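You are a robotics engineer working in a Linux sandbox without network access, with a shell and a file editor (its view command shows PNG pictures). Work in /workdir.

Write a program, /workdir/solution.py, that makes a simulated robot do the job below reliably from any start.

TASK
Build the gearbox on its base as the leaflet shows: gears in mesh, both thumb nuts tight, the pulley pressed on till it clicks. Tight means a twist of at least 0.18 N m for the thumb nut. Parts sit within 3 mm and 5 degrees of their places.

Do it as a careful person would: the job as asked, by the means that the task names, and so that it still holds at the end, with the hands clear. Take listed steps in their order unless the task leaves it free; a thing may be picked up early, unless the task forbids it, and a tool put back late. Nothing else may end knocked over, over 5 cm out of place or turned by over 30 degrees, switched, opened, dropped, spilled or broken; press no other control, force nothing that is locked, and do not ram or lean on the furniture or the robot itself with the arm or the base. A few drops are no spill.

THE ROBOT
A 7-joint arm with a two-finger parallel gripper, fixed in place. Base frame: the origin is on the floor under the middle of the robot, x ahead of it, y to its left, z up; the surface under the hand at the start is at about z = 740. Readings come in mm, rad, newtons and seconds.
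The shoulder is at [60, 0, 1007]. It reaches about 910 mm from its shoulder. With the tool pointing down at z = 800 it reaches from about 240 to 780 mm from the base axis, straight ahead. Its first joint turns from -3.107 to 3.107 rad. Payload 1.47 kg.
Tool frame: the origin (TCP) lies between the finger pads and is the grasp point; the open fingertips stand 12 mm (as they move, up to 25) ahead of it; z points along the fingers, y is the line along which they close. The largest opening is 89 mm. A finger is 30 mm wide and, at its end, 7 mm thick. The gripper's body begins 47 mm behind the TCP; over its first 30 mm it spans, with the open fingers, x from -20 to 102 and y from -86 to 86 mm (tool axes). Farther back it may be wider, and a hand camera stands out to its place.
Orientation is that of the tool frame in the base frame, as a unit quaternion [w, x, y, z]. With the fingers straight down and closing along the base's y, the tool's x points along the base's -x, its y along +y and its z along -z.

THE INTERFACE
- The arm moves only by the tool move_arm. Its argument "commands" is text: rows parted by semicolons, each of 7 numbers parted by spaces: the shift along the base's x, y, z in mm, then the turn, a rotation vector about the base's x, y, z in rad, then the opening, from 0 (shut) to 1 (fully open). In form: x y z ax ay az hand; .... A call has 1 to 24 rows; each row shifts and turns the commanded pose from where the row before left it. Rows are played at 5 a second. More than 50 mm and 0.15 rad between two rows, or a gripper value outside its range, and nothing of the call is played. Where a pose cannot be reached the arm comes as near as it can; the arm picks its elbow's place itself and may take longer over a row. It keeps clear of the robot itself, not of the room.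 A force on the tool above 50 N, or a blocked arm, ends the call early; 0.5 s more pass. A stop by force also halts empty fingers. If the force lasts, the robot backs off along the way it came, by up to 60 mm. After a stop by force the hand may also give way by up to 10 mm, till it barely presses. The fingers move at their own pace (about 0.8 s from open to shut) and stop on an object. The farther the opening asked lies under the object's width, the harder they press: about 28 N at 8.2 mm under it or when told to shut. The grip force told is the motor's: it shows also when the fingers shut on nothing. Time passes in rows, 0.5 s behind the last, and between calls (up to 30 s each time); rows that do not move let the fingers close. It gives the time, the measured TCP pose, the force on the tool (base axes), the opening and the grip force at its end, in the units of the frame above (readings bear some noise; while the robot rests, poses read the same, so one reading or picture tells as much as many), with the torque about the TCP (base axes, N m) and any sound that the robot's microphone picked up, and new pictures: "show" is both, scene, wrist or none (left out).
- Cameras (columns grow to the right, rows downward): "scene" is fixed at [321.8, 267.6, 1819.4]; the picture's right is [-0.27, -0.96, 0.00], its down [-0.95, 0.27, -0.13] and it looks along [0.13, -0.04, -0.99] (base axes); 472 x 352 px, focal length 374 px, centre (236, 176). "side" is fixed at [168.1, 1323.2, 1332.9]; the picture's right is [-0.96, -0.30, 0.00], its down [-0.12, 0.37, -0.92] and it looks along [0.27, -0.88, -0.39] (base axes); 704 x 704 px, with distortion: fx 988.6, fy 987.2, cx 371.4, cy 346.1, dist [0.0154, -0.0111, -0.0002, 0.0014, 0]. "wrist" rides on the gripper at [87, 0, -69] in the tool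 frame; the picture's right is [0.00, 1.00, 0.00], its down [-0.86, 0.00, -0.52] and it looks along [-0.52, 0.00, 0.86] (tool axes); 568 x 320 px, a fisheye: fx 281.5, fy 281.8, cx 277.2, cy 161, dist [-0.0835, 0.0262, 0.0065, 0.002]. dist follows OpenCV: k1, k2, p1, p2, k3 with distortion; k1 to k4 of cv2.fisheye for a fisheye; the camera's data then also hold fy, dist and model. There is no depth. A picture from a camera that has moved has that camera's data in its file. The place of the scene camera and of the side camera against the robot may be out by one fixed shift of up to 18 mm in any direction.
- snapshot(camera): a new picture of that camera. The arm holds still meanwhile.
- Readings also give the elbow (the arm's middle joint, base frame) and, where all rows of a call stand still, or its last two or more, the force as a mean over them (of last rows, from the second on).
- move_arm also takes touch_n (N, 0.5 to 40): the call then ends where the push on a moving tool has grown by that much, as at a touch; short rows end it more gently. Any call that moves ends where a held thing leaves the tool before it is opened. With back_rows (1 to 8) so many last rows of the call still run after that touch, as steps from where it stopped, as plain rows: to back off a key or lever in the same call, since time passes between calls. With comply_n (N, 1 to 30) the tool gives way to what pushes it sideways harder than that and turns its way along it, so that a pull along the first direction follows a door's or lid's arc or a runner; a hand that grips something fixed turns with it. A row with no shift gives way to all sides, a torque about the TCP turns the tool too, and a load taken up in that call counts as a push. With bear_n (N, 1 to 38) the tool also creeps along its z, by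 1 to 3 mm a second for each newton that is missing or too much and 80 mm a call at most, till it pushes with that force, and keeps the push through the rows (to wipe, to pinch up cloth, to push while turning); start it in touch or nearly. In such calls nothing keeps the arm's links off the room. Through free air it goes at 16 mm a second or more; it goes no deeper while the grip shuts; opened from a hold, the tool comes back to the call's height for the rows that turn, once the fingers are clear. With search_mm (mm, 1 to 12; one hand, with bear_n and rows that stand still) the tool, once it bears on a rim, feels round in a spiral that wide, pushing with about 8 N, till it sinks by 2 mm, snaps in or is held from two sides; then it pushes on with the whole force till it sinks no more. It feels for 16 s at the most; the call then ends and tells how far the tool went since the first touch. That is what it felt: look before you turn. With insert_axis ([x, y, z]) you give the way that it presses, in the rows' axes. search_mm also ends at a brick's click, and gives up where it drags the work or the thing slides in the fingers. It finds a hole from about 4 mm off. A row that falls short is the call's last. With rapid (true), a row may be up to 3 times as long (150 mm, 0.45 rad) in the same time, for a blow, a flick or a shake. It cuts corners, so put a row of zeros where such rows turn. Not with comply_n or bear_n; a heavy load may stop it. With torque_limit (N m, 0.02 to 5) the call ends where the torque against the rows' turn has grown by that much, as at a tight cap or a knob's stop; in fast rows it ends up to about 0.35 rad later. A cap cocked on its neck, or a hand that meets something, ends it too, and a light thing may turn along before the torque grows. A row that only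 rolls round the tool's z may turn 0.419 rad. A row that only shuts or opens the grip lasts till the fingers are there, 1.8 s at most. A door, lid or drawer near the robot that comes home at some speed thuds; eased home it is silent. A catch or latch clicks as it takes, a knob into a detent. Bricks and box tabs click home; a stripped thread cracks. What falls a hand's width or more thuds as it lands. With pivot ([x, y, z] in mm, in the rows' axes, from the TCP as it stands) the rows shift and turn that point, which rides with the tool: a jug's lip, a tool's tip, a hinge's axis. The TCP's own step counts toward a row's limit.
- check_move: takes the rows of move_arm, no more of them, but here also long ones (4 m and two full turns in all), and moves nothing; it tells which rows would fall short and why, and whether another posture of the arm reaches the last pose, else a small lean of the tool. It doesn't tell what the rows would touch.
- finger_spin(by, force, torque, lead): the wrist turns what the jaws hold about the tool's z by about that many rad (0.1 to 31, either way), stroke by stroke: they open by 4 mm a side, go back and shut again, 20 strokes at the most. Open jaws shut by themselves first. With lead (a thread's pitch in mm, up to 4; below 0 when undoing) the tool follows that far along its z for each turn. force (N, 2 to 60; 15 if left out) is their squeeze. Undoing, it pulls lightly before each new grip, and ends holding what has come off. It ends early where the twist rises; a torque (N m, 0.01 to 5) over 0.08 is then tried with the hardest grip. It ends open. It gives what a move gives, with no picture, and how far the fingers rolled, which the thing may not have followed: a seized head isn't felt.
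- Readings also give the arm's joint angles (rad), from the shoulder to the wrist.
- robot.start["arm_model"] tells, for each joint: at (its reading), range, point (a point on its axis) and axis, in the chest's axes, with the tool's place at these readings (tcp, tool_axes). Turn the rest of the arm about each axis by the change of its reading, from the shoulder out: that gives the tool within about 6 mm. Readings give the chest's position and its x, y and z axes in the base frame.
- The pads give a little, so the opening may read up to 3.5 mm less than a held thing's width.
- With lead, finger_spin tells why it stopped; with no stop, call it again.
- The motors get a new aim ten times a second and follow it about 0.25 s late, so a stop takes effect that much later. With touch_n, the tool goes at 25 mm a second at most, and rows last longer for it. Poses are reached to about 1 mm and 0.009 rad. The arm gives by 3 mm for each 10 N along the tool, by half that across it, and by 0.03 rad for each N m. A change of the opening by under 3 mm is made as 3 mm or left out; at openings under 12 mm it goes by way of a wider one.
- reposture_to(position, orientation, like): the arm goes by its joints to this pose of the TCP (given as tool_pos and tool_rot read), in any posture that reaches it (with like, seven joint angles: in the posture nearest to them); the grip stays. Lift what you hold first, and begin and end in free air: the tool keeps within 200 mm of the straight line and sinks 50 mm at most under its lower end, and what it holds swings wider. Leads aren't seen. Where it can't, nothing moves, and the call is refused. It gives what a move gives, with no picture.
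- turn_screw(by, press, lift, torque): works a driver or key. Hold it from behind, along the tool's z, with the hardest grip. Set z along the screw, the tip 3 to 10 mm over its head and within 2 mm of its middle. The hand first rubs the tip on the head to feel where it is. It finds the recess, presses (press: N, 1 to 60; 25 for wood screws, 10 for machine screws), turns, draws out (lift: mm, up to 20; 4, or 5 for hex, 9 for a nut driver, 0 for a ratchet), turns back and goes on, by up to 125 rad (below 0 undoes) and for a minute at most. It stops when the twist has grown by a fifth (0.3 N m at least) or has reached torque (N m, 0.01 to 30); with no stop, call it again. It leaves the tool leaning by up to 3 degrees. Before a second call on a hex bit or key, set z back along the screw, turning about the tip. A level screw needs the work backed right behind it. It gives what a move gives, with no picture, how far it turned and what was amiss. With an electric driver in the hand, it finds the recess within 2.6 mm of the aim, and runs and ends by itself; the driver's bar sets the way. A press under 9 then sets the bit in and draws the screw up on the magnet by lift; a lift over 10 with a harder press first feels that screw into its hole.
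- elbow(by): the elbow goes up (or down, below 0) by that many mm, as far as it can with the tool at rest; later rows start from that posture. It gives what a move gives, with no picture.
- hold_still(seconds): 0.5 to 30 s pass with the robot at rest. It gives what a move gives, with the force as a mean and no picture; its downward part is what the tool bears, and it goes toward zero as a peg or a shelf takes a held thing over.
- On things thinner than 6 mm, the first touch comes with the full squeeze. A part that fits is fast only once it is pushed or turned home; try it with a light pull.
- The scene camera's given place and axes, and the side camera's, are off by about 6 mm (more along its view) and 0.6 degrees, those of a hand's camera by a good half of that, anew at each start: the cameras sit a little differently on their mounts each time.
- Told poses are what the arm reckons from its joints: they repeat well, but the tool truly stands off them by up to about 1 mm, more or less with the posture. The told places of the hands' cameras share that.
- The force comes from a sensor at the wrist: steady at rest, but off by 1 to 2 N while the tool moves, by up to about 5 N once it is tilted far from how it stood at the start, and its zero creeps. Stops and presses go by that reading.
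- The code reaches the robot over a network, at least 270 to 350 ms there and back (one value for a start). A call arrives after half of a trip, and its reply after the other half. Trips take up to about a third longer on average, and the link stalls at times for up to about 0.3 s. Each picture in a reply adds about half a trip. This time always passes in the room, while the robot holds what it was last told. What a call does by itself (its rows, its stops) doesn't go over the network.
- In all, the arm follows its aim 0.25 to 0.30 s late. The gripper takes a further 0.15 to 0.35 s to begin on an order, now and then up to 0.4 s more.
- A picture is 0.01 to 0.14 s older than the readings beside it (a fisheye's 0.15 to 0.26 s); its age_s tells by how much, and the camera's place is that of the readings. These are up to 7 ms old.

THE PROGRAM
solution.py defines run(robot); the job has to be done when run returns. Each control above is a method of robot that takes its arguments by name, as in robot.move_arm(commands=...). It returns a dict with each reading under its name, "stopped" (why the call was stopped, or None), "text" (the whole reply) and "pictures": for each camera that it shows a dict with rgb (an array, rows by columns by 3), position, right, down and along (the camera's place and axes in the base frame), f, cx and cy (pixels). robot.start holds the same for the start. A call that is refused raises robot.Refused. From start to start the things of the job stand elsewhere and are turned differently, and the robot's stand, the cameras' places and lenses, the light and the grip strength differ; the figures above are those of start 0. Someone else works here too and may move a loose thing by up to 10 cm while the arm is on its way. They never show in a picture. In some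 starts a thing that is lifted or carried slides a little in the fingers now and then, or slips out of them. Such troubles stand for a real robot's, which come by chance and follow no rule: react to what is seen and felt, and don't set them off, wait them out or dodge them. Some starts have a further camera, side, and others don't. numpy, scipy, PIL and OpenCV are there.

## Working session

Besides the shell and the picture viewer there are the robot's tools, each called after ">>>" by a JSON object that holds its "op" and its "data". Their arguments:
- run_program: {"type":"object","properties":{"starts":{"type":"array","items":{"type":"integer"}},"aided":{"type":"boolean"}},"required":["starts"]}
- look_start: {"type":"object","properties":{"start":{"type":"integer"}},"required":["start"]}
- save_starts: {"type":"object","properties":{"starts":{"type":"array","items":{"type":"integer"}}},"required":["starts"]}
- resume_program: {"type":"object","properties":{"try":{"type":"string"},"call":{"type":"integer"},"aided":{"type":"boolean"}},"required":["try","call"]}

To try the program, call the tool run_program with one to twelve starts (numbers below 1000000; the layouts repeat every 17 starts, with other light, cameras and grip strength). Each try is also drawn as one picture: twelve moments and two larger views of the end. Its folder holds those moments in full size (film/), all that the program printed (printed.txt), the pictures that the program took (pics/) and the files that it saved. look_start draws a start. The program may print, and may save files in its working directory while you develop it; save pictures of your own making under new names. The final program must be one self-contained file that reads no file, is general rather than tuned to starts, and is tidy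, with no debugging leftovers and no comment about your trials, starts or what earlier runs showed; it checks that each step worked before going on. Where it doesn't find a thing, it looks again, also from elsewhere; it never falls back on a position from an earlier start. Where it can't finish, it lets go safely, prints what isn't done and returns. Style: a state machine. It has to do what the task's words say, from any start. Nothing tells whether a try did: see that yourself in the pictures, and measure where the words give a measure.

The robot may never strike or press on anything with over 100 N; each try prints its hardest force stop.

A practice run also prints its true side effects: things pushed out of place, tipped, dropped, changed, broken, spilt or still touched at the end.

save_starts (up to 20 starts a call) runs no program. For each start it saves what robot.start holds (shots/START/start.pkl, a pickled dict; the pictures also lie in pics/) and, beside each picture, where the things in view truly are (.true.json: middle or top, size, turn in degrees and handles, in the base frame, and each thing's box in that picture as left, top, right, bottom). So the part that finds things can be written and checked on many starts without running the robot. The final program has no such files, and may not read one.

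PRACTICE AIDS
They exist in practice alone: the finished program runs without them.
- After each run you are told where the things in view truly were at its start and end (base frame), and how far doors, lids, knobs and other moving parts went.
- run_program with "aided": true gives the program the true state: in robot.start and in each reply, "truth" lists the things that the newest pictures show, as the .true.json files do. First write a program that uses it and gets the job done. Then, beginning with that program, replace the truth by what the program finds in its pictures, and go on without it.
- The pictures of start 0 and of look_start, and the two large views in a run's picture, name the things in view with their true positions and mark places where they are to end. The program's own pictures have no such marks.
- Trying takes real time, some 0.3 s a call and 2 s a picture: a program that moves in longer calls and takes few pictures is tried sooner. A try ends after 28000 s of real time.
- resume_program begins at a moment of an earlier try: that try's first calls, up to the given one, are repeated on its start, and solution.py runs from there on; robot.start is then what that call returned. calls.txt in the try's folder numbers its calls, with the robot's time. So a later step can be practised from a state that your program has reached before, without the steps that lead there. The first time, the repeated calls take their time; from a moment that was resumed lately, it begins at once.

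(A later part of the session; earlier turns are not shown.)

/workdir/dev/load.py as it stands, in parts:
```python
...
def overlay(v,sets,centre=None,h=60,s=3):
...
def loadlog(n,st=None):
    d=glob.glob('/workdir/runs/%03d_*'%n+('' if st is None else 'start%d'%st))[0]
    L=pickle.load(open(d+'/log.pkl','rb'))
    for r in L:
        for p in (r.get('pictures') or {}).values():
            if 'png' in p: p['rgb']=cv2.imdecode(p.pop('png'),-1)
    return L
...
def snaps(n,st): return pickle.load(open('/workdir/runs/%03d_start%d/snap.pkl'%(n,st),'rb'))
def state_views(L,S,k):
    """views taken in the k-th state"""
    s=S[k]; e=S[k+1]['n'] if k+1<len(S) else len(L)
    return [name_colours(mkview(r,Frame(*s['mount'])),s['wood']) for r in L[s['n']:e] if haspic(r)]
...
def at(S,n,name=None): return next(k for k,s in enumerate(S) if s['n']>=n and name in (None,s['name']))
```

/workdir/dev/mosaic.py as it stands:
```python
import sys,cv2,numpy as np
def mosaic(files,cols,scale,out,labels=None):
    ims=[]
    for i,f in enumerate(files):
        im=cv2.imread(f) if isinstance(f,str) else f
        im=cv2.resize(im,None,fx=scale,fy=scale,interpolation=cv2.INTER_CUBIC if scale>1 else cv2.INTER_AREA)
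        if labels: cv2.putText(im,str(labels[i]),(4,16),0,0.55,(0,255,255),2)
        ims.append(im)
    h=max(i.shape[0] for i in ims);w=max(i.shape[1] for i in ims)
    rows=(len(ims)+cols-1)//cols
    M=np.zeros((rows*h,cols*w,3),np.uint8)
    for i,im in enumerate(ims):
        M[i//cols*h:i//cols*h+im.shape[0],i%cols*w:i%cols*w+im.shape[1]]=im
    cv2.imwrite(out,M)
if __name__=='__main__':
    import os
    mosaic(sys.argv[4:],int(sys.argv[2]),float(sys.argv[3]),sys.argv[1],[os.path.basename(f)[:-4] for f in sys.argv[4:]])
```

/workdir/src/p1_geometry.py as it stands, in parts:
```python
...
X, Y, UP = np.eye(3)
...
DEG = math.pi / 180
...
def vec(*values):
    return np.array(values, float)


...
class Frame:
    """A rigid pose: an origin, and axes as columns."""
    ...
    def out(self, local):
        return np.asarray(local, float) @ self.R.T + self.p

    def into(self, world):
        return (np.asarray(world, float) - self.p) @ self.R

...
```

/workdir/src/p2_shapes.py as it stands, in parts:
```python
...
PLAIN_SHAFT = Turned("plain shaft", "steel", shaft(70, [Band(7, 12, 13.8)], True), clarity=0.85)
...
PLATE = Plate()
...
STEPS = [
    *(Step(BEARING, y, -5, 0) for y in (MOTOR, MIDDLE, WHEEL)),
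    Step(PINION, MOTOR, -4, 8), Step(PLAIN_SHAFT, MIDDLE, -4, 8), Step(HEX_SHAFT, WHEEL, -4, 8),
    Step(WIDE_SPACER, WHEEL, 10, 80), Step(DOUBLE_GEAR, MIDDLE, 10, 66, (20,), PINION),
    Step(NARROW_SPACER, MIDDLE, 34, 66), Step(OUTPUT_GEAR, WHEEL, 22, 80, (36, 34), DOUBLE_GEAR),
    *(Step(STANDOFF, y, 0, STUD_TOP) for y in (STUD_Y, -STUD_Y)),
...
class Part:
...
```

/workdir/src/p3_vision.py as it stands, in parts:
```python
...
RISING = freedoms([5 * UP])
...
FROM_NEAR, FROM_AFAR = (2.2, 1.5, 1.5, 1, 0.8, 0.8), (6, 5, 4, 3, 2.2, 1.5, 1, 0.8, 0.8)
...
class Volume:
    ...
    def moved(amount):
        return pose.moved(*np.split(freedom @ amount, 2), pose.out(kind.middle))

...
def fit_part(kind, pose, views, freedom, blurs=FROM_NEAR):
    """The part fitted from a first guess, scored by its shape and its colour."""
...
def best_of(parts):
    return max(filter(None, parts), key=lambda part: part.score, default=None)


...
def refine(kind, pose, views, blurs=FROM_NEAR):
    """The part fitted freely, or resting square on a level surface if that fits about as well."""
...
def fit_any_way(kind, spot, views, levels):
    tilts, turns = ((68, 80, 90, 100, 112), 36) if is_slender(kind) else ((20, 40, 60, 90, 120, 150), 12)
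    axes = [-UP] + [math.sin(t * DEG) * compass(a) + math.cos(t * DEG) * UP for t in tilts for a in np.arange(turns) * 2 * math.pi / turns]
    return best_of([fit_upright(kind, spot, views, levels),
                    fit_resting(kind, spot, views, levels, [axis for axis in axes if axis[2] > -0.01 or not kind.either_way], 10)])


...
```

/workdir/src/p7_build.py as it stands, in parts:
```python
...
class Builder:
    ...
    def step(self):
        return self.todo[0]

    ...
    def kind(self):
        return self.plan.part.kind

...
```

```bash
cd /workdir; cat src/p1_geometry.py | sed -n 100,320p; cat dev/show.py dev/tr.py; ls runs | tail -22
```

```text
        return Frame(pivot + turned @ (self.p - pivot) + shift, turned @ self.R)

    @property
    def axis(self):
        return self.R[:, 2]

    @cached_property
    def tilt(self):
        return math.acos(np.clip(self.R[2, 2], -1, 1))

    @property
    def yaw(self):
        return bearing_of(self.R[:, 0])


# ---------------------------------------------------------------- the hand and its camera

FULL_OPENING = 88.8
CAMERA_PITCH = 0.5436
NOMINAL_MOUNT = Frame(vec(86.7, 0, -69.3), rot((0, -CAMERA_PITCH, 0)) @ rot((0, 0, math.pi / 2)))


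def tool_axes(heading, pitch=0.0):
    x = math.cos(pitch) * compass(heading) + math.sin(pitch) * UP
    z = math.sin(pitch) * compass(heading) - math.cos(pitch) * UP
    return np.column_stack([x, np.cross(z, x), z])


def tip_reach(opening):
    """How far the fingertips, which swing on 55 mm links, stand ahead of the TCP."""
    return math.sqrt(55.0 ** 2 - (opening / 2 - 9.0) ** 2) - 29.9


def finger_boxes(opening):
    """One finger as boxes (low corner, high corner) in the tool frame; the other is its mirror."""
    pad, tip = opening / 2, tip_reach(opening)
    return np.array([[(-16, pad, tip - 40), (16, pad + 6.5, tip)],
                     [(-10, pad + 6.5, tip - 40), (10, pad + 13, tip - 8)],
                     [(-14, pad + 2, tip - 70), (14, pad + 17, tip - 40)],
                     [(-12, pad + 17, tip - 80), (12, pad + 34, tip - 48)],
                     [(-8, pad + 34, tip - 95), (8, min(pad + 51, 87), tip - 57)]])


def corners(box):
    return grid(*np.transpose(box))


class View:
    """A wrist picture with its fisheye model, its pose and the pixels that the fingers leave free."""

    def __init__(self, picture, tool, opening, mount):
        self.image = np.asarray(picture["rgb"], np.float32)
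        self.smooth = cv2.GaussianBlur(self.image, (0, 0), 0.6)
        self.focal = vec(picture["f"], picture["fy"])
        self.centre = vec(picture["cx"], picture["cy"])
        self.dist = np.asarray(picture["dist"], float)
        self.tool, self.camera = tool, tool @ mount
        self.colours, self.unexplained = {}, {}
        self.size = self.image.shape[:2]
        fingers = [tool.out(corners(box) * (1, side, 1)) for box in finger_boxes(opening) for side in (-1, 1)]
        lens = self.camera.out(circle(170, 100, spacing=20)[0])
        self.free = self.silhouette([lens]) & ~self.silhouette(fingers, grow=2)

    def project(self, points):
        q = self.camera.into(points)
        off_axis = np.hypot(q[..., 0], q[..., 1]) + 1e-9
        angle = np.arctan2(off_axis, q[..., 2])
        return q[..., :2] * (angle * self._stretch(angle) / off_axis)[..., None] * self.focal + self.centre

    def _stretch(self, angle):
        k, s = self.dist, np.minimum(angle, 1.4) ** 2
        return 1 + s * (k[0] + s * (k[1] + s * (k[2] + s * k[3])))

    def _rays(self, pixels):
        xy = (np.asarray(pixels, float) - self.centre) / self.focal
        radius = angle = norm(xy) + 1e-9
        for _ in range(5):
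            angle = radius / self._stretch(angle)
        return np.concatenate([xy * (np.sin(angle) / radius)[..., None], np.cos(angle)[..., None]], -1)

    def on_level(self, pixels, z):
        ray = self._rays(pixels) @ self.camera.R.T
        return self.camera.p + ray * ((z - self.camera.p[2]) / np.minimum(ray[..., 2], -0.05))[..., None]

    def silhouette(self, solids, grow=0):
        """The pixels covered by these convex point sets."""
        mask = np.zeros(self.size, np.uint8)
        for solid in solids:
            hull = cv2.convexHull(np.round(self.project(solid) * 16).astype(np.int32))
            cv2.fillConvexPoly(mask, hull, 1, shift=4)
        return (cv2.dilate(mask, np.ones((2 * grow + 1,) * 2, np.uint8)) if grow else mask) > 0

    def lookup(self, mask, pixels):
        """The mask's values at these pixels; zero beyond the picture."""
        column, row = np.moveaxis(np.round(pixels).astype(int), -1, 0)
        inside = (row >= 2) & (row < self.size[0] - 2) & (column >= 2) & (column < self.size[1] - 2)
        return mask[row * inside, column * inside] * inside

    def sees(self, points):
        return self.lookup(self.free, self.project(points))

    def sample(self, pixels):
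        """Colours at a two-dimensional array of pixels."""
        return cv2.remap(self.smooth, pixels.astype(np.float32), None, cv2.INTER_CUBIC, borderMode=cv2.BORDER_REPLICATE)

    @cached_property
    def edges(self):
        """For each of twelve directions, how near (0 to 255) each pixel is to an edge that runs that way."""
        dx, dy = (cv2.Sobel(self.smooth, -1, *order) / 4 for order in ((1, 0), (0, 1)))
        xx, yy, xy = np.sum(dx * dx, -1), np.sum(dy * dy, -1), np.sum(dx * dy, -1)
        power, normal = np.hypot(xx - yy, 2 * xy), np.arctan2(2 * xy, xx - yy) / 2
        rows, columns = np.indices(self.size, np.float32)
        beside = [cv2.remap(power, columns + side * np.cos(normal), rows + side * np.sin(normal), cv2.INTER_LINEAR) for side in (-1, 1)]
        clear = (power >= np.maximum(*beside)) * power / (power + (4 + 0.04 * norm(self.smooth)) ** 2)
        layers = [clear * np.exp(-(wrap(normal - (k + 6) * 15 * DEG, math.pi) / (20 * DEG)) ** 2) for k in range(12)]
        return np.array([255 * cv2.GaussianBlur(cv2.dilate(layer, disc(1)), (0, 0), 0.8) * self.free for layer in layers], np.uint8)


# ---------------------------------------------------------------- fitting outlines to pictures

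def match_edges(view, points, tangents, blur):
    """Looks across each model edge for a picture edge within about `blur` pixels.

    Gives for each point its sensitivity (pixels across the edge per mm of motion), the pixels it is
    off by and a weight from 0 to 1 for how clear the edge is.
    """
    across = unit(np.cross(points - view.camera.p, tangents))
    pixels, ahead, aside = view.project(np.stack([points, points + 0.1 * tangents, points + 0.1 * across]))
    along = unit(ahead - pixels)
    normal = along[:, ::-1] * (1, -1)
    sensitivity = across * (10 * np.sum((aside - pixels) * normal, 1))[:, None]
    steps = np.arange(-math.ceil(5 * blur) - 3, math.ceil(5 * blur) + 4) / 2
    line = pixels[:, None] + steps[:, None] * normal[:, None]
    left, right = (view.sample(line + side * along[:, None]) for side in (-0.5, 0.5))
    profile = (left + right) / 2
    strength = norm(profile[:, 2:] - profile[:, :-2])
    strength = np.maximum(strength - 0.7 * norm(left - right)[:, 1:-1], 0)
    before, peak, after = strength[:, :-2], strength[:, 1:-1], strength[:, 2:]
    place = steps[2:-2] + 0.25 * (after - before) / np.maximum(2 * peak - before - after, 1e-3)
    floor = 3 + 0.04 * norm(profile[:, 2:-2])
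    clear = ((peak >= before) & (peak > after)) * peak ** 2 / (peak ** 2 + floor ** 2)
    vote = clear * np.exp(-0.5 * np.minimum((place / blur) ** 2, 50))
    best = np.arange(len(points)), np.argmax(vote * np.sqrt(peak), 1)
    return sensitivity, np.where(vote[best] > 0, place[best], 0), vote[best]


def visible_outline(shape, pose, view):
    points, tangents = shape.outline(pose.into(view.camera.p))
    points, tangents = pose.out(points), tangents @ pose.R.T
    seen = view.sees(points)
    return points[seen], tangents[seen]


def sweep(shape, pose, views, shifts):
    """Tries all these small level shifts; gives the best pose and the share of its outline that lies on edges."""
    votes, count = np.zeros(len(shifts)), 5
    for view in views:
        points, tangents = visible_outline(shape, pose, view)
        pixels, ahead, *nudged = view.project(np.stack([points, points + 0.1 * tangents, points + X, points + Y]))
        direction = np.round(np.arctan2(*(ahead - pixels).T[::-1]) / (15 * DEG)).astype(int) % 12
        column, row = (np.clip(np.c_[(nudged - pixels)[..., i].T, pixels[:, i] + 0.5] @ np.c_[shifts[:, :2], np.ones(len(shifts))].T,
                               0, view.size[1 - i] - 1).astype(np.int32) for i in (0, 1))
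        votes += view.edges[direction[:, None], row, column].sum(0)
        count += len(points)
    return pose.moved(shifts[votes.argmax()]), votes.max() / 255 / count


def fit_pose(shape, pose, views, freedom, blurs=(3, 2.2, 1.5, 1, 0.8, 0.8)):
    """Moves the pose till the shape's outline lies on the pictures' edges.

    The columns of `freedom` are the allowed motions (shift, turn), each as large as it is likely to
    be. Gives the pose and the share of the outline that found an edge.
    """
    amount, score = np.zeros(freedom.shape[1]), 0.0
    for blur in blurs:
        rows, offsets, weights = [], [], []
        pivot = pose.out(shape.middle)
        for view in views:
            points, tangents = visible_outline(shape, pose, view)
            if len(points):
                sensitivity, offset, weight = match_edges(view, points, tangents, blur)
                rows.append(np.hstack([sensitivity, np.cross(points - pivot, sensitivity)]) @ freedom)
                offsets.append(offset)
                weights.append(weight)
        if not rows:
            return pose, 0.0
        rows, offsets, weights = np.vstack(rows), np.hstack(offsets), np.hstack(weights)
        step = np.linalg.solve(rows.T * weights @ rows + np.eye(len(amount)), rows.T @ (weights * offsets) - amount)
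        amount += step
        pose = pose.moved(*np.split(freedom @ step, 2), pivot)
        score = weights.sum() / (len(weights) + 5)
    return pose, score


def freedoms(shifts=(), turns=()):
    return np.array([np.r_[s, 0, 0, 0] for s in shifts] + [np.r_[0, 0, 0, t] for t in turns], float).T


def circle(radius, height, centre=(0, 0), spacing=2.0):
    angles = np.linspace(0, 2 * math.pi, max(16, int(2 * math.pi * radius / spacing)), endpoint=False)
    return radius * compass(angles) + (*centre, height), compass(angles + math.pi / 2)


def segment(a, b, spacing=2.0):
    a, b = vec(*a), vec(*b)
    count = max(1, int(norm(b - a) / spacing))
    return a + np.outer((np.arange(count) + 0.5) / count, b - a), np.tile(unit(b - a), (count, 1))


def rectangle(x0, x1, y0, y1, height, corner=1.0, spacing=3.0):
    return ([segment((x, y0 + corner, height), (x, y1 - corner, height), spacing) for x in (x0, x1)]
            + [segment((x0 + corner, y, height), (x1 - corner, y, height), spacing / 2) for y in (y0, y1)])


def cylinder(radius, low, high, centre=(0, 0)):
    return np.vstack([circle(radius, height, centre, spacing=6)[0] for height in (low, high)])


def joined(edges):
    return tuple(np.vstack(side) for side in zip(*edges))

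from load import *
# show.py run start from to [cols scale]
n,st,a,b=map(int,sys.argv[1:5]);L=loadlog(n,st)
cols=int(sys.argv[5]) if len(sys.argv)>5 else 3;sc=float(sys.argv[6]) if len(sys.argv)>6 else 0.8
I=[(i,r) for i,r in enumerate(L) if a<=i<=b and haspic(r)]
mosaic([r['pictures']['wrist']['rgb'][...,::-1].copy() for i,r in I],cols,sc,'/workdir/view/a.png',[f"{i} {r['tag']}" for i,r in I])
import sys,glob,re
# tr.py run start [from_step to_step] : condensed trace
f=glob.glob('/workdir/runs/%03d_start%s/trace.txt'%(int(sys.argv[1]),sys.argv[2]))[0]
a,b=(int(sys.argv[3]),int(sys.argv[4])) if len(sys.argv)>4 else (0,99)
skip=set(sys.argv[5].split(',')) if len(sys.argv)>5 else {'carry','release','advance'}
run=0
for l in open(f):
    w=l.split()
    try: s=int(w[2])
    except: print(l.rstrip()[:200]); continue
    if not a<=s<=b: continue
    if w[3] in('insert','hop','mesh'):
        run+=1
        if run>5 and ('HOP' in l or 'MESH' in l or 'INSERT' in l): continue
    else:
        if run>5: print('   ...',run,'insert/hop/mesh')
        run=0
    if w[3] in skip and 'EXC' not in l and '{' not in l: continue
    print(re.sub(r' +',' ',l.rstrip())[:260])
016_start12
016_start13
016_start14
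016_start2
016_start3
016_start4
016_start5
016_start6
016_start8
016_start9
017_start0
017_start3
017_start4
017_start5
018_start10
018_start34
018_start39
018_start8
019_start1
019_start12
019_start2
019_start6
```

```bash
cd /workdir; grep -h "verify" runs/019_start*/trace.txt | grep -v "views 0" | cut -c1-200; echo; for s in 1 2 6 12; do echo == $s; grep -n -B2 "verify" runs/019_start$s/trace.txt | grep -B2 "views [1-9]" | cut -c1-190 | head -50; done
```

```text
  197 #56   1 verify     ->ADVANC z 2.2 s0.56 views 2 |true [0.3 2.9 3.4] T31  
  388 #120  4 verify     ->SEARCH z 10.2 s0.26 views 2  
  653 #183  5 verify     ->ADVANC z -2.7 s0.41 views 2 |true [ 0.2 -3.5  5.9] T6  
  700 #199  6 verify     ->ADVANC z -0.6 s0.52 views 2 |true [ 0.3  0.4 -0.1] T0  
  741 #214  7 verify     ->CHOOSE z 36.1 s0.61 views 2 |true [ 0.3 -0.1 35.9] T0  
  163 #45   0 verify     ->ADVANC z -0.4 s0.81 views 2 |true [-0.4  1.4  0.6] T0  
  264 #80   2 verify     ->ADVANC z 1.6 s0.49 views 2 |true [-1.2  3.5  3.6] T32  
  768 #254  9 verify     ->ADVANC z -0.7 s0.47 views 2 |true [-0.1  1.3  0.1] T0  
  807 #267  10 verify    ->ADVANC z 0.1 s0.59 views 2 |true [-0.3  0.6  0.1] T0  
 1106 #372  14 verify    ->SEARCH z 12.9 s0.42 views 2 |true [ 0.8 -0.3 12.6] T21  
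 1212 #406  15 verify    ->SEARCH z -1.4 s0.15 views 2 |true [-12.1  14.6   4.6] T0  
  574 #174  4 verify     ->ADVANC z -5.5 s0.48 views 2 |true [  4.1  20.5 -25.1] T93  
  679 #211  7 verify     ->SEARCH z 25.5 s0.10 views 2  
  898 #287  10 verify    ->ADVANC z -0.1 s0.64 views 2 |true [ 0.1 -0.4 -0.1] T0  
  932 #300  11 verify    ->SEARCH z 12.1 s0.16 views 2  
 1235 #367  11 verify    ->ADVANC z 0.7 s0.55 views 2 |true [ 0.2 -0.8 -0.1] T180  
 1273 #381  12 verify    ->CHOOSE z 8.0 s0.68 views 2 |true [ 2.  -1.   7.9] T11  
  610 #182  5 verify     ->ADVANC z -2.6 s0.30 views 2  
  728 #223  6 verify     ->ADVANC z -5.6 s0.59 views 2 |true [-0.4  4.1 -2.3] T0  
 1142 #362  14 verify    ->CHOOSE z 11.2 s0.50 views 2 |true [ 0.3  1.6 12.2] T13  
 1209 #387  15 verify    ->SEARCH z -4.7 s0.12 views 2 |true [15.3 22.8  9.2] T30  
 1326 #428  17 verify    ->SPIN z 0.5 s0.66 views 2  
 1361 #441  18 verify    ->CHOOSE z -2.1 s0.73 views 2  
 1421 #465  18 verify    ->CHOOSE z -2.4 s0.78 views 2  
 1460 #480  18 verify    ->CHOOSE z -2.3 s0.77 views 2  
 1520 #504  18 verify    ->CHOOSE z -2.4 s0.78 views 2  
 1560 #519  18 verify    ->CHOOSE z -2.5 s0.79 views 2  
 1646 #553  18 verify    ->PRESS z -2.3 s0.79 views 2  
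 1674 #565  18 verify    ->CHOOSE z -2.4 s0.77 views 2  

== 1
17-  185 #51   1 carry      EXC Dropped() INJECTED: the held thing left the tool [ 0.  -0.3 -0.3] 0.0
18-  190 #53   1 recover    ->VERIFY last [-0.2 -0.3 29.2]  
19:  197 #56   1 verify     ->ADVANC z 2.2 s0.56 views 2 |true [0.3 2.9 3.4] T31  
--
57-  377 #115  4 carry      EXC Dropped() INJECTED: the held thing left the tool [ 0.2 -0.4 -0.2] 0.0
58-  383 #117  4 recover    ->VERIFY last [-0.3  0.1 55.4]  
59:  388 #120  4 verify     ->SEARCH z 10.2 s0.26 views 2  
--
84-  642 #178  5 carry      EXC Dropped() INJECTED: the held thing left the tool [-0.4 -0.5  0. ] 0.0
85-  648 #180  5 recover    ->VERIFY last [  0.2 -38.9  92.6]  
86:  653 #183  5 verify     ->ADVANC z -2.7 s0.41 views 2 |true [ 0.2 -3.5  5.9] T6  
--
96-  686 #193  6 insert     ->RELEAS h 37.1/10.0 F[-0.4  0.6  1.2] off[ 0.  -1.6  0. ] turn 0.0 stops 3  
97-  695 #196  6 release    ->VERIFY   
98:  700 #199  6 verify     ->ADVANC z -0.6 s0.52 views 2 |true [ 0.3  0.4 -0.1] T0  
--
104-  730 #209  7 carry      EXC Dropped() INJECTED: the held thing left the tool [-0.2 -0.6 -0.2] 0.0
105-  736 #211  7 recover    ->VERIFY last [-0.1 -0.2 90.1]  
106:  741 #214  7 verify     ->CHOOSE z 36.1 s0.61 views 2 |true [ 0.3 -0.1 35.9] T0  
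== 2
77-  564 #169  4 carry      EXC Dropped() INJECTED: the held thing left the tool [ 0.3 -0.1  0.1] 0.0
78-  569 #171  4 recover    ->VERIFY last [  0.2   0.5 123.6]  
79:  574 #174  4 verify     ->ADVANC z -5.5 s0.48 views 2 |true [  4.1  20.5 -25.1] T93  
--
105-  669 #206  7 carry      EXC Dropped() INJECTED: the held thing left the tool [-0.1 -0.4  0. ] 0.0
106-  674 #208  7 recover    ->VERIFY last [  0.7   0.3 107.2]  
107:  679 #211  7 verify     ->SEARCH z 25.5 s0.10 views 2  
--
152-  887 #282  10 carry     EXC Dropped() INJECTED: the held thing left the tool [ 0.3 -0.4 -0.2] 0.0
153-  893 #284  10 recover   ->VERIFY last [ 1.5 79.7 99.7]  
154:  898 #287  10 verify    ->ADVANC z -0.1 s0.64 views 2 |true [ 0.1 -0.4 -0.1] T0  
--
160-  923 #295  11 carry     EXC Dropped() INJECTED: the held thing left the tool [ 0.  -0.3  0.1] 0.0
161-  927 #297  11 recover   ->VERIFY last [ -0.6 -79.9 101.9]  
162:  932 #300  11 verify    ->SEARCH z 12.1 s0.16 views 2  
--
184- 1222 #363  11 insert    ->RELEAS h -0.3/0.0 F[ 0.3 -0.2  0. ] off[0. 0. 0.] turn 0.0 stops 0  
185- 1229 #364  11 release   ->VERIFY   
186: 1235 #367  11 verify    ->ADVANC z 0.7 s0.55 views 2 |true [ 0.2 -0.8 -0.1] T180  
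--
192- 1262 #376  12 carry     EXC Dropped() INJECTED: the held thing left the tool [ 0.  -0.4 -0.5] 0.0
193- 1268 #378  12 recover   ->VERIFY last [ 0.6  0.4 94.9]  
194: 1273 #381  12 verify    ->CHOOSE z 8.0 s0.68 views 2 |true [ 2.  -1.   7.9] T11  
== 6
91-  600 #177  5 carry      EXC Dropped() INJECTED: the held thing left the tool [ 0.2 -0.3  0.3] 0.0
92-  605 #179  5 recover    ->VERIFY last [  0.  -38.3  92.3]  
93:  610 #182  5 verify     ->ADVANC z -2.6 s0.30 views 2  
--
113-  716 #219  6 insert     ->RELEAS h 10.1/10.0 F[ 0.2  0.  -0.2] off[0. 0. 0.] turn 0.0 stops 0  
114-  723 #220  6 release    ->VERIFY   
115:  728 #223  6 verify     ->ADVANC z -5.6 s0.59 views 2 |true [-0.4  4.1 -2.3] T0  
--
240- 1132 #357  14 carry     EXC Dropped() INJECTED: the held thing left the tool [0.2 0.2 0.5] 0.0
241- 1137 #359  14 recover   ->VERIFY last [ 0.5  0.3 84.4]  
242: 1142 #362  14 verify    ->CHOOSE z 11.2 s0.50 views 2 |true [ 0.3  1.6 12.2] T13  
--
257- 1198 #382  15 carry     EXC Dropped() INJECTED: the held thing left the tool [0.1 0.4 0.5] 0.0
258- 1204 #384  15 recover   ->VERIFY last [ -0.6 -38.2  98.1]  
259: 1209 #387  15 verify    ->SEARCH z -4.7 s0.12 views 2 |true [15.3 22.8  9.2] T30  
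--
285- 1315 #423  17 carry     EXC Dropped() INJECTED: the held thing left the tool [0.2 0.5 0.3] 0.0
286- 1322 #425  17 recover   ->VERIFY last [  0.1 -79.4  83.2]  
287: 1326 #428  17 verify    ->SPIN z 0.5 s0.66 views 2  
--
293- 1350 #436  18 carry     EXC Dropped() INJECTED: the held thing left the tool [0.5 0.3 0.1] 0.0
294- 1356 #438  18 recover   ->VERIFY last [  1.1 -38.9  99.6]  
295: 1361 #441  18 verify    ->CHOOSE z -2.1 s0.73 views 2  
--
304: 1398 #455  18 verify    ->PRESS z -2.8 s0.72 views 0  
305- 1398 #455  18 press     ->VERIFY None:881.7:None None:865.2:None 14:864.0:None 20:863.8:None 26:863.8:None 32:864.1:None 38:863.8:None None:864.2:None None:873.6:None None:873.5:None {'
306: 1421 #465  18 verify    ->CHOOSE z -2.4 s0.78 views 2  
--
308- 1427 #467  18 measure   ->PRESS pulley [  2.1 -38.1  69.3] T1 s0.78 c1.0 w32 sl0 h110 t1 o42.0 True  
309- 1436 #470  18 press     ->VERIFY None:881.4:None None:866.1:None 14:863.8:None 20:864.0:None 26:864.0:None 32:864.0:None 38:863.9:None None:864.4:None None:873.4:None None:873.4:None {'
310: 1460 #480  18 verify    ->CHOOSE z -2.3 s0.77 views 2  
--
319: 1497 #494  18 verify    ->PRESS z -2.6 s0.63 views 0  
320- 1497 #494  18 press     ->VERIFY None:881.4:None None:865.6:None 14:863.9:None 20:863.9:None 26:864.0:None 32:863.9:None 38:863.8:None None:864.2:None None:873.3:None None:873.3:None {'
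321: 1520 #504  18 verify    ->CHOOSE z -2.4 s0.78 views 2  
--
323- 1526 #506  18 measure   ->PRESS pulley [  2.4 -38.   69.3] T1 s0.78 c1.0 w32 sl0 h100 t1 o42.0 True  
324- 1535 #509  18 press     ->VERIFY None:881.9:None None:864.6:None 14:864.0:None 20:863.9:None 26:864.0:None 32:864.0:None 38:863.8:None None:864.3:None None:873.7:None None:873.6:None {'
325: 1560 #519  18 verify    ->CHOOSE z -2.5 s0.79 views 2  
--
336: 1622 #543  18 verify    ->PRESS z -3.3 s0.34 views 0  
337- 1622 #543  18 press     ->VERIFY None:881.2:None None:865.9:None 14:864.2:None 20:864.1:None 26:863.9:None 32:863.8:None 38:863.9:None None:864.3:None None:873.8:None None:873.5:None {'
338: 1646 #553  18 verify    ->PRESS z -2.3 s0.79 views 2  
339- 1651 #555  18 press     ->VERIFY None:881.1:None None:865.8:None 14:864.2:None 20:864.1:None 26:864.1:None 32:864.0:None 38:864.0:None None:864.4:None None:873.6:None None:873.5:None {'
340: 1674 #565  18 verify    ->CHOOSE z -2.4 s0.77 views 2  
== 12
7-  150 #40   0 carry      EXC Dropped() INJECTED: the held thing left the tool [-0.4 -0.3  0.1] 0.0
8-  157 #42   0 recover    ->VERIFY last [-0.6 37.6 18.6]  
9:  163 #45   0 verify     ->ADVANC z -0.4 s0.81 views 2 |true [-0.4  1.4  0.6] T0  
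--
35-  252 #75   2 carry      EXC Dropped() INJECTED: the held thing left the tool [-0.7 -0.1  0.2] 0.0
36-  258 #77   2 recover    ->VERIFY last [  0.2 -38.6  18.4]  
37:  264 #80   2 verify     ->ADVANC z 1.6 s0.49 views 2 |true [-1.2  3.5  3.6] T32  
--
144-  757 #249  9 carry      EXC Dropped() INJECTED: the held thing left the tool [-0.1  0.5  0. ] 0.0
145-  763 #251  9 recover    ->VERIFY last [ -0.  -38.9 104.1]  
146:  768 #254  9 verify     ->ADVANC z -0.7 s0.47 views 2 |true [-0.1  1.3  0.1] T0  
--
152-  795 #262  10 carry     EXC Dropped() INJECTED: the held thing left the tool [ 0.2  0.3 -0.2] 0.0
153-  802 #264  10 recover   ->VERIFY last [-0.1 80.6 98.8]  
154:  807 #267  10 verify    ->ADVANC z 0.1 s0.59 views 2 |true [-0.3  0.6  0.1] T0  
--
236- 1095 #367  14 carry     EXC Dropped() INJECTED: the held thing left the tool [-0.1  0.3 -0.1] 0.0
237- 1101 #369  14 recover   ->VERIFY last [ 0.1  0.4 84.3]  
238: 1106 #372  14 verify    ->SEARCH z 12.9 s0.42 views 2 |true [ 0.8 -0.3 12.6] T21  
--
254- 1200 #401  15 carry     EXC Dropped() INJECTED: the held thing left the tool [0.6 0.3 0.1] 0.0
255- 1208 #403  15 recover   ->VERIFY last [  0.5 -38.3 106.4]  
256: 1212 #406  15 verify    ->SEARCH z -1.4 s0.15 views 2 |true [-12.1  14.6   4.6] T0  
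```

```bash
cd /workdir/dev; export OMP_NUM_THREADS=1 OPENBLAS_NUM_THREADS=1; cat > t3.py <<'E'
from load import *
ims=[];names=[]
for n,st,c in [(19,1,56),(19,12,80),(19,2,174),(19,6,182),(19,1,183)]:
    L=loadlog(n,st);S=snaps(n,st);k=at(S,c,'verify')
    V=state_views(L,S,k-1)[-1:]+state_views(L,S,k)
    base=Frame(*S[k]['base']);step=STEPS[S[k]['step']]
    for v in V:
        ims.append(overlay(v,[],base.out((0,step.y,step.seat+step.kind.height/2)),55,3));names.append(f"{st} #{c}")
mosaic(ims,6,1,'/workdir/view/a.png',names)
E
python3 t3.py
```

```text
(no output)
```

View /workdir/view/a.png

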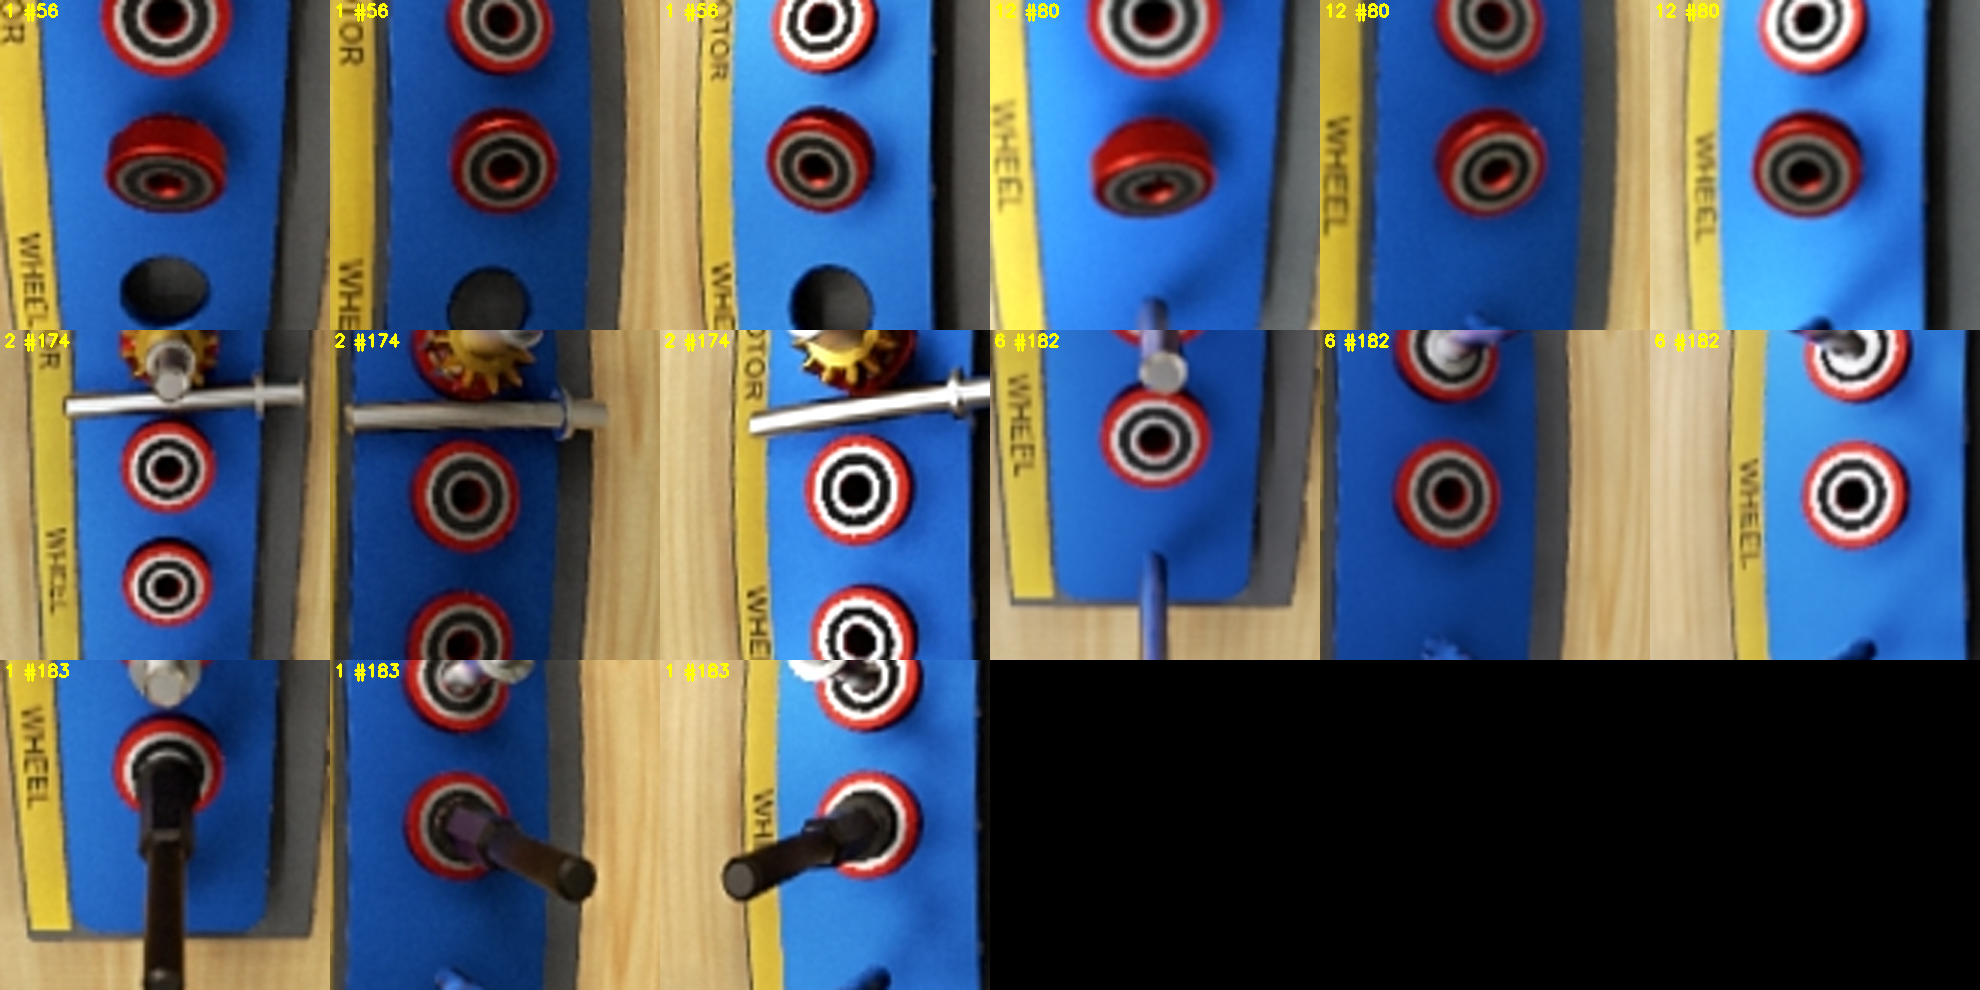

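```bash
cd /workdir/dev; export OMP_NUM_THREADS=1 OPENBLAS_NUM_THREADS=1; cat > t3.py <<'E'
from load import *
import re
def desc(p,seat): 
    return "None" if p is None else f"{seat.into(p.pose.p)} T{p.pose.tilt/DEG:.0f} s{p.score:.2f}"
np.set_printoptions(precision=1)
for a in sys.argv[1:]:
    n,st=map(int,a.split('/'))
    L=loadlog(n,st);S=snaps(n,st)
    for l in open('/workdir/runs/%03d_start%d/trace.txt'%(n,st)):
        if ' verify ' in l and 'views 2' in l:
            c=int(l.split()[1][1:]);k=at(S,c,'verify')
            if S[k]['step']==18 and c>445: continue
            V=state_views(L,S,k-1)[-1:]+state_views(L,S,k)
            base=Frame(*S[k+1]['base']);step=STEPS[S[k]['step']];kind=step.kind
            seat=base@Frame(vec(0,step.y,step.seat))
            t=time.time()
            fits=[fit_part(kind,seat.moved(UP*(h-step.seat)),V,RISING) for h in np.arange(step.home,step.mouth+3,3)]
            tops=sorted(fits,key=lambda p:-p.score)
            r=best_of(refine(kind,p.pose,V,b) for p in tops[:5] for b in (FROM_NEAR,FROM_AFAR))
            b=best_of(fits)
            anyw=None if kind is PLATE else fit_any_way(kind,b.pose.out(kind.heart),V,np.r_[b.pose.p[2]])
            print(a,c,kind.name,l.split('|')[-1].strip()[:40] if '|' in l else '-','\n    rise',desc(b,seat),'| ref',desc(r,seat),'| any',desc(anyw,seat),f"{time.time()-t:.0f}s")
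E
(python3 t3.py 19/1 19/2 > /tmp/a.txt & python3 t3.py 19/6 19/12 > /tmp/b.txt; wait); cat /tmp/a.txt /tmp/b.txt
```

```text
19/1 56 flange bearing true [0.3 2.9 3.4] T31 
    rise [0.  0.  2.2] T0 s0.48 | ref [0.2 1.1 4.9] T0 s0.57 | any [1.  5.8 4.1] T30 s0.81 2s
19/1 120 plain shaft - 
    rise [0.  0.  9.8] T0 s0.26 | ref [ 0.5  0.2 11.4] T0 s0.28 | any [-0.8  0.2  9.8] T1 s0.27 3s
19/1 183 hex shaft true [ 0.2 -3.5  5.9] T6 
    rise [ 0.   0.  -2.1] T0 s0.37 | ref [ 0.1 -0.5 -7.1] T0 s0.42 | any [ 0.1 -0.5 -7.1] T0 s0.42 3s
19/1 199 wide spacer true [ 0.3  0.4 -0.1] T0 
    rise [ 0.   0.  -0.6] T0 s0.52 | ref [ 0.4  0.7 -0.5] T4 s0.54 | any [ 0.3  0.7 -0.5] T4 s0.53 2s
19/1 214 double gear true [ 0.3 -0.1 35.9] T0 
    rise [ 0.   0.  36.3] T0 s0.60 | ref [ 0.  -0.2 36.1] T0 s0.61 | any [ 0.  -0.2 36.1] T0 s0.61 2s
19/2 174 plain shaft true [  4.1  20.5 -25.1] T93 
    rise [ 0.   0.  -0.8] T0 s0.40 | ref [-1.6  1.3 -5.5] T4 s0.48 | any [-0.2  0.2 -1.7] T2 s0.42 3s
19/2 211 double gear - 
    rise [ 0.   0.  29.1] T0 s0.09 | ref [-0.  -3.8 23.8] T13 s0.10 | any [-6.8 -1.5 57.4] T117 s0.13 2s
19/2 287 long standoff true [ 0.1 -0.4 -0.1] T0 
    rise [0.  0.  0.8] T0 s0.59 | ref [-0.2 -0.4 -0.1] T0 s0.65 | any [-0.2 -0.4 -0.1] T0 s0.65 4s
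19/2 300 long standoff - 
    rise [ 0.   0.  13.2] T0 s0.15 | ref [-0.1  3.1  7.3] T5 s0.19 | any [ -6.5 -10.7  14.2] T1 s0.16 3s
19/2 367 long standoff true [ 0.2 -0.8 -0.1] T180 
    rise [0.  0.  0.6] T0 s0.53 | ref [-0.2 -0.1 -0.1] T0 s0.55 | any [-0.2 -0.1 -0.1] T0 s0.55 4s
19/2 381 bearing plate true [ 2.  -1.   7.9] T11 
    rise [0.  0.  3.2] T0 s0.29 | ref [ 1.5 -1.   8. ] T11 s0.68 | any None 1s
19/6 182 hex shaft - 
    rise [ 0.   0.  -2.6] T0 s0.30 | ref [-0.1  0.2 -2.5] T0 s0.31 | any [-0.8 -0.6 -7.3] T0 s0.31 3s
19/6 223 wide spacer true [-0.4  4.1 -2.3] T0 
    rise [ 0.   0.  -2.7] T0 s0.51 | ref [ 1.1 -0.3 -2.5] T17 s0.67 | any [-0.5  2.6 -2.8] T2 s0.77 2s
19/6 362 flange bearing true [ 0.3  1.6 12.2] T13 
    rise [ 0.   0.  11.4] T0 s0.40 | ref [ 1.2  3.  12.7] T12 s0.53 | any [ 0.3 -0.6 12.7] T14 s0.85 2s
19/6 387 flange bearing true [15.3 22.8  9.2] T30 
    rise [0.  0.  1.5] T0 s0.11 | ref [5.  2.  3.2] T25 s0.14 | any [-2.1 14.1 13.1] T64 s0.20 2s
19/6 428 thumb nut - 
    rise [ 0.  0. -0.] T0 s0.59 | ref [-0.2  0.6  0.4] T1 s0.67 | any [-0.2  0.5  0.4] T1 s0.67 1s
19/6 441 pulley - 
    rise [0.  0.  4.4] T0 s0.19 | ref [ 0.1 -5.6 -2.1] T3 s0.74 | any [ 3.2 -6.9  1.8] T7 s0.35 2s
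19/12 45 flange bearing true [-0.4  1.4  0.6] T0 
    rise [ 0.   0.  -0.4] T0 s0.81 | ref [ 0.2 -0.3 -0.4] T2 s0.82 | any [ 0.2 -0.3 -0.4] T2 s0.82 2s
19/12 80 flange bearing true [-1.2  3.5  3.6] T32 
    rise [0. 0. 2.] T0 s0.43 | ref [-0.1  0.9  5.1] T0 s0.49 | any [-1.1  5.5  3.8] T29 s0.67 2s
19/12 254 output gear true [-0.1  1.3  0.1] T0 
    rise [ 0.   0.  -0.9] T0 s0.46 | ref [ 0.2  0.  -0.7] T1 s0.47 | any [ 0.2  0.  -0.7] T1 s0.46 2s
19/12 267 long standoff true [-0.3  0.6  0.1] T0 
    rise [ 0.   0.  -0.3] T0 s0.52 | ref [-0.3 -0.4  0.1] T0 s0.59 | any [-0.3 -0.4  0.1] T0 s0.59 4s
19/12 372 flange bearing true [ 0.8 -0.3 12.6] T21 
    rise [ 0.  0. 15.] T0 s0.30 | ref [-0.8  0.1 14.6] T13 s0.42 | any [ 1.6 -1.9 27.6] T180 s0.46 2s
19/12 406 flange bearing true [-12.1  14.6   4.6] T0 
    rise [ 0.   0.  -0.8] T0 s0.11 | ref [-2.3  5.2  2.3] T30 s0.16 | any [-11.8  11.5   3.4] T7 s0.49 2s
```

```bash
cd /workdir/dev; export OMP_NUM_THREADS=1 OPENBLAS_NUM_THREADS=1; python3 tr.py 19 1 4 4 none | cut -c1-220; cat > t3.py <<'E'
from load import *
ims=[];names=[]
n,st=19,1
L=loadlog(n,st);S=snaps(n,st)
for k,s in enumerate(S):
    if s['step']==4 and s['n']>125 and s['name'] in('measure','approach','carry'):
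        P=Part(PLAIN_SHAFT,Frame(*S[k+1]['part'][1:]))
        for v in state_views(L,S,k):
            c=P.centre if s['name']!='carry' else (v.tool@Frame(*s['held'])).out(PLAIN_SHAFT.middle)
            ims.append(overlay(v,[],c,80,2));names.append(f"#{s['n']} {s['name']}")
mosaic(ims,5,1,'/workdir/view/a.png',names)
E
python3 t3.py
```

```text
 359 #109 4 choose ->MEASUR plain shaft [ 57.6 249.6 23.9] T0 s0.73 J3 0.2
 359 #109 4 measure ->APPROA plain shaft [ 56.9 250.1 23.9] T0 s0.70 c0.8 w8 sl10 h70 t10 o18.0 True |true [ 0.6 -0.2 1. ] T0
 366 #111 4 approach ->GRASP shift [ 0.5 -0.3 0. ] 0.70/T0/z753.0 0.64/T0/z751.0
 370 #112 4 grasp ->CARRY opening 7.9 F[-0.1 -0.3 -0.3]
 377 #115 4 carry EXC Dropped() INJECTED: the held thing left the tool [ 0.2 -0.4 -0.2] 0.0
 383 #117 4 recover ->VERIFY last [-0.3 0.1 55.4]
 388 #120 4 verify ->SEARCH z 10.2 s0.26 views 2
 394 #122 4 search ->SURVEY missing ['plain shaft'] thumb nut:0.73T51 flange be:0.69T177 cpu26
 409 #127 4 survey ->CHOOSE missing [] thumb nut:0.73T51 flange be:0.69T177 plain sha:0.38T117 cpu49
 484 #144 4 choose ->MEASUR plain shaft [42.7 4.8 -2.8] T117 s0.38 J3 0.1
 484 #144 4 measure ->APPROA plain shaft [43.1 4.5 -2.7] T119 s0.46 c14.8 w8 sl105 h-24 t14 o18.0 False |true [ 1.2 -0.6 -0.5] T117 cpu8
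 525 #147 4 approach ->GRASP shift [-0. -0.1 0.3] 0.53/T119/z776.9 0.53/T119/z776.9
 537 #148 4 grasp ->CARRY opening 7.9 F[-0.2 -0.5 -0.4]
 543 #151 4 carry ->SET_DO
 548 #152 4 set_down ->CHOOSE
 557 #156 4 choose ->MEASUR plain shaft [-119. -0.4 -15.5] T90 s0.36 J3 -0.4
 557 #156 4 measure ->APPROA plain shaft [-120.7 -2.4 -15.3] T85 s0.81 c8.1 w8 sl45 h-89 t40 o18.0 True |true [ 1. 0.3 -0.8] T93 cpu9
 574 #160 4 approach ->GRASP shift [ 0.1 -0.2 0.1] 0.88/T85/z743.5 0.88/T85/z743.5
 593 #162 4 grasp ->CARRY opening 7.9 F[-0.1 -0.4 -0.2]
 599 #165 4 carry ->ALIGN
 604 #166 4 align ->INSERT dheld [0. 0. 0.] dbase [ 0.1 -0.1 0. ]/0.67 turn 0.0 [-0. 0.3 1.2]-0/0.30 [0. 0.2 2.7]-0/0.23 |true [-0.3 1.4 -1.7] T178
 604 #166 4 insert ->HOP h 7.7/-4.0 F[-0.2 -0.1 1. ] off[0. 0. 0.] turn 0.0 stops 1
 608 #167 4 hop ->INSERT h 7.7/-4.0 F[-0.2 -0.1 1. ] off[-0. 1.7 0. ] turn 0.0 stops 0
 608 #167 4 insert ->RELEAS h -4.0/-4.0 F[-0.3 -0.3 0. ] off[-0. 1.7 0. ] turn 0.0 stops 0
 612 #168 4 release ->VERIFY
 618 #171 4 verify ->ADVANC z 0.2 s0.38 views 0 |true [ 0.2 0. -8.1] T180
 618 #171 4 advance ->CHOOSE
END 1001 calls [] 12 left
```

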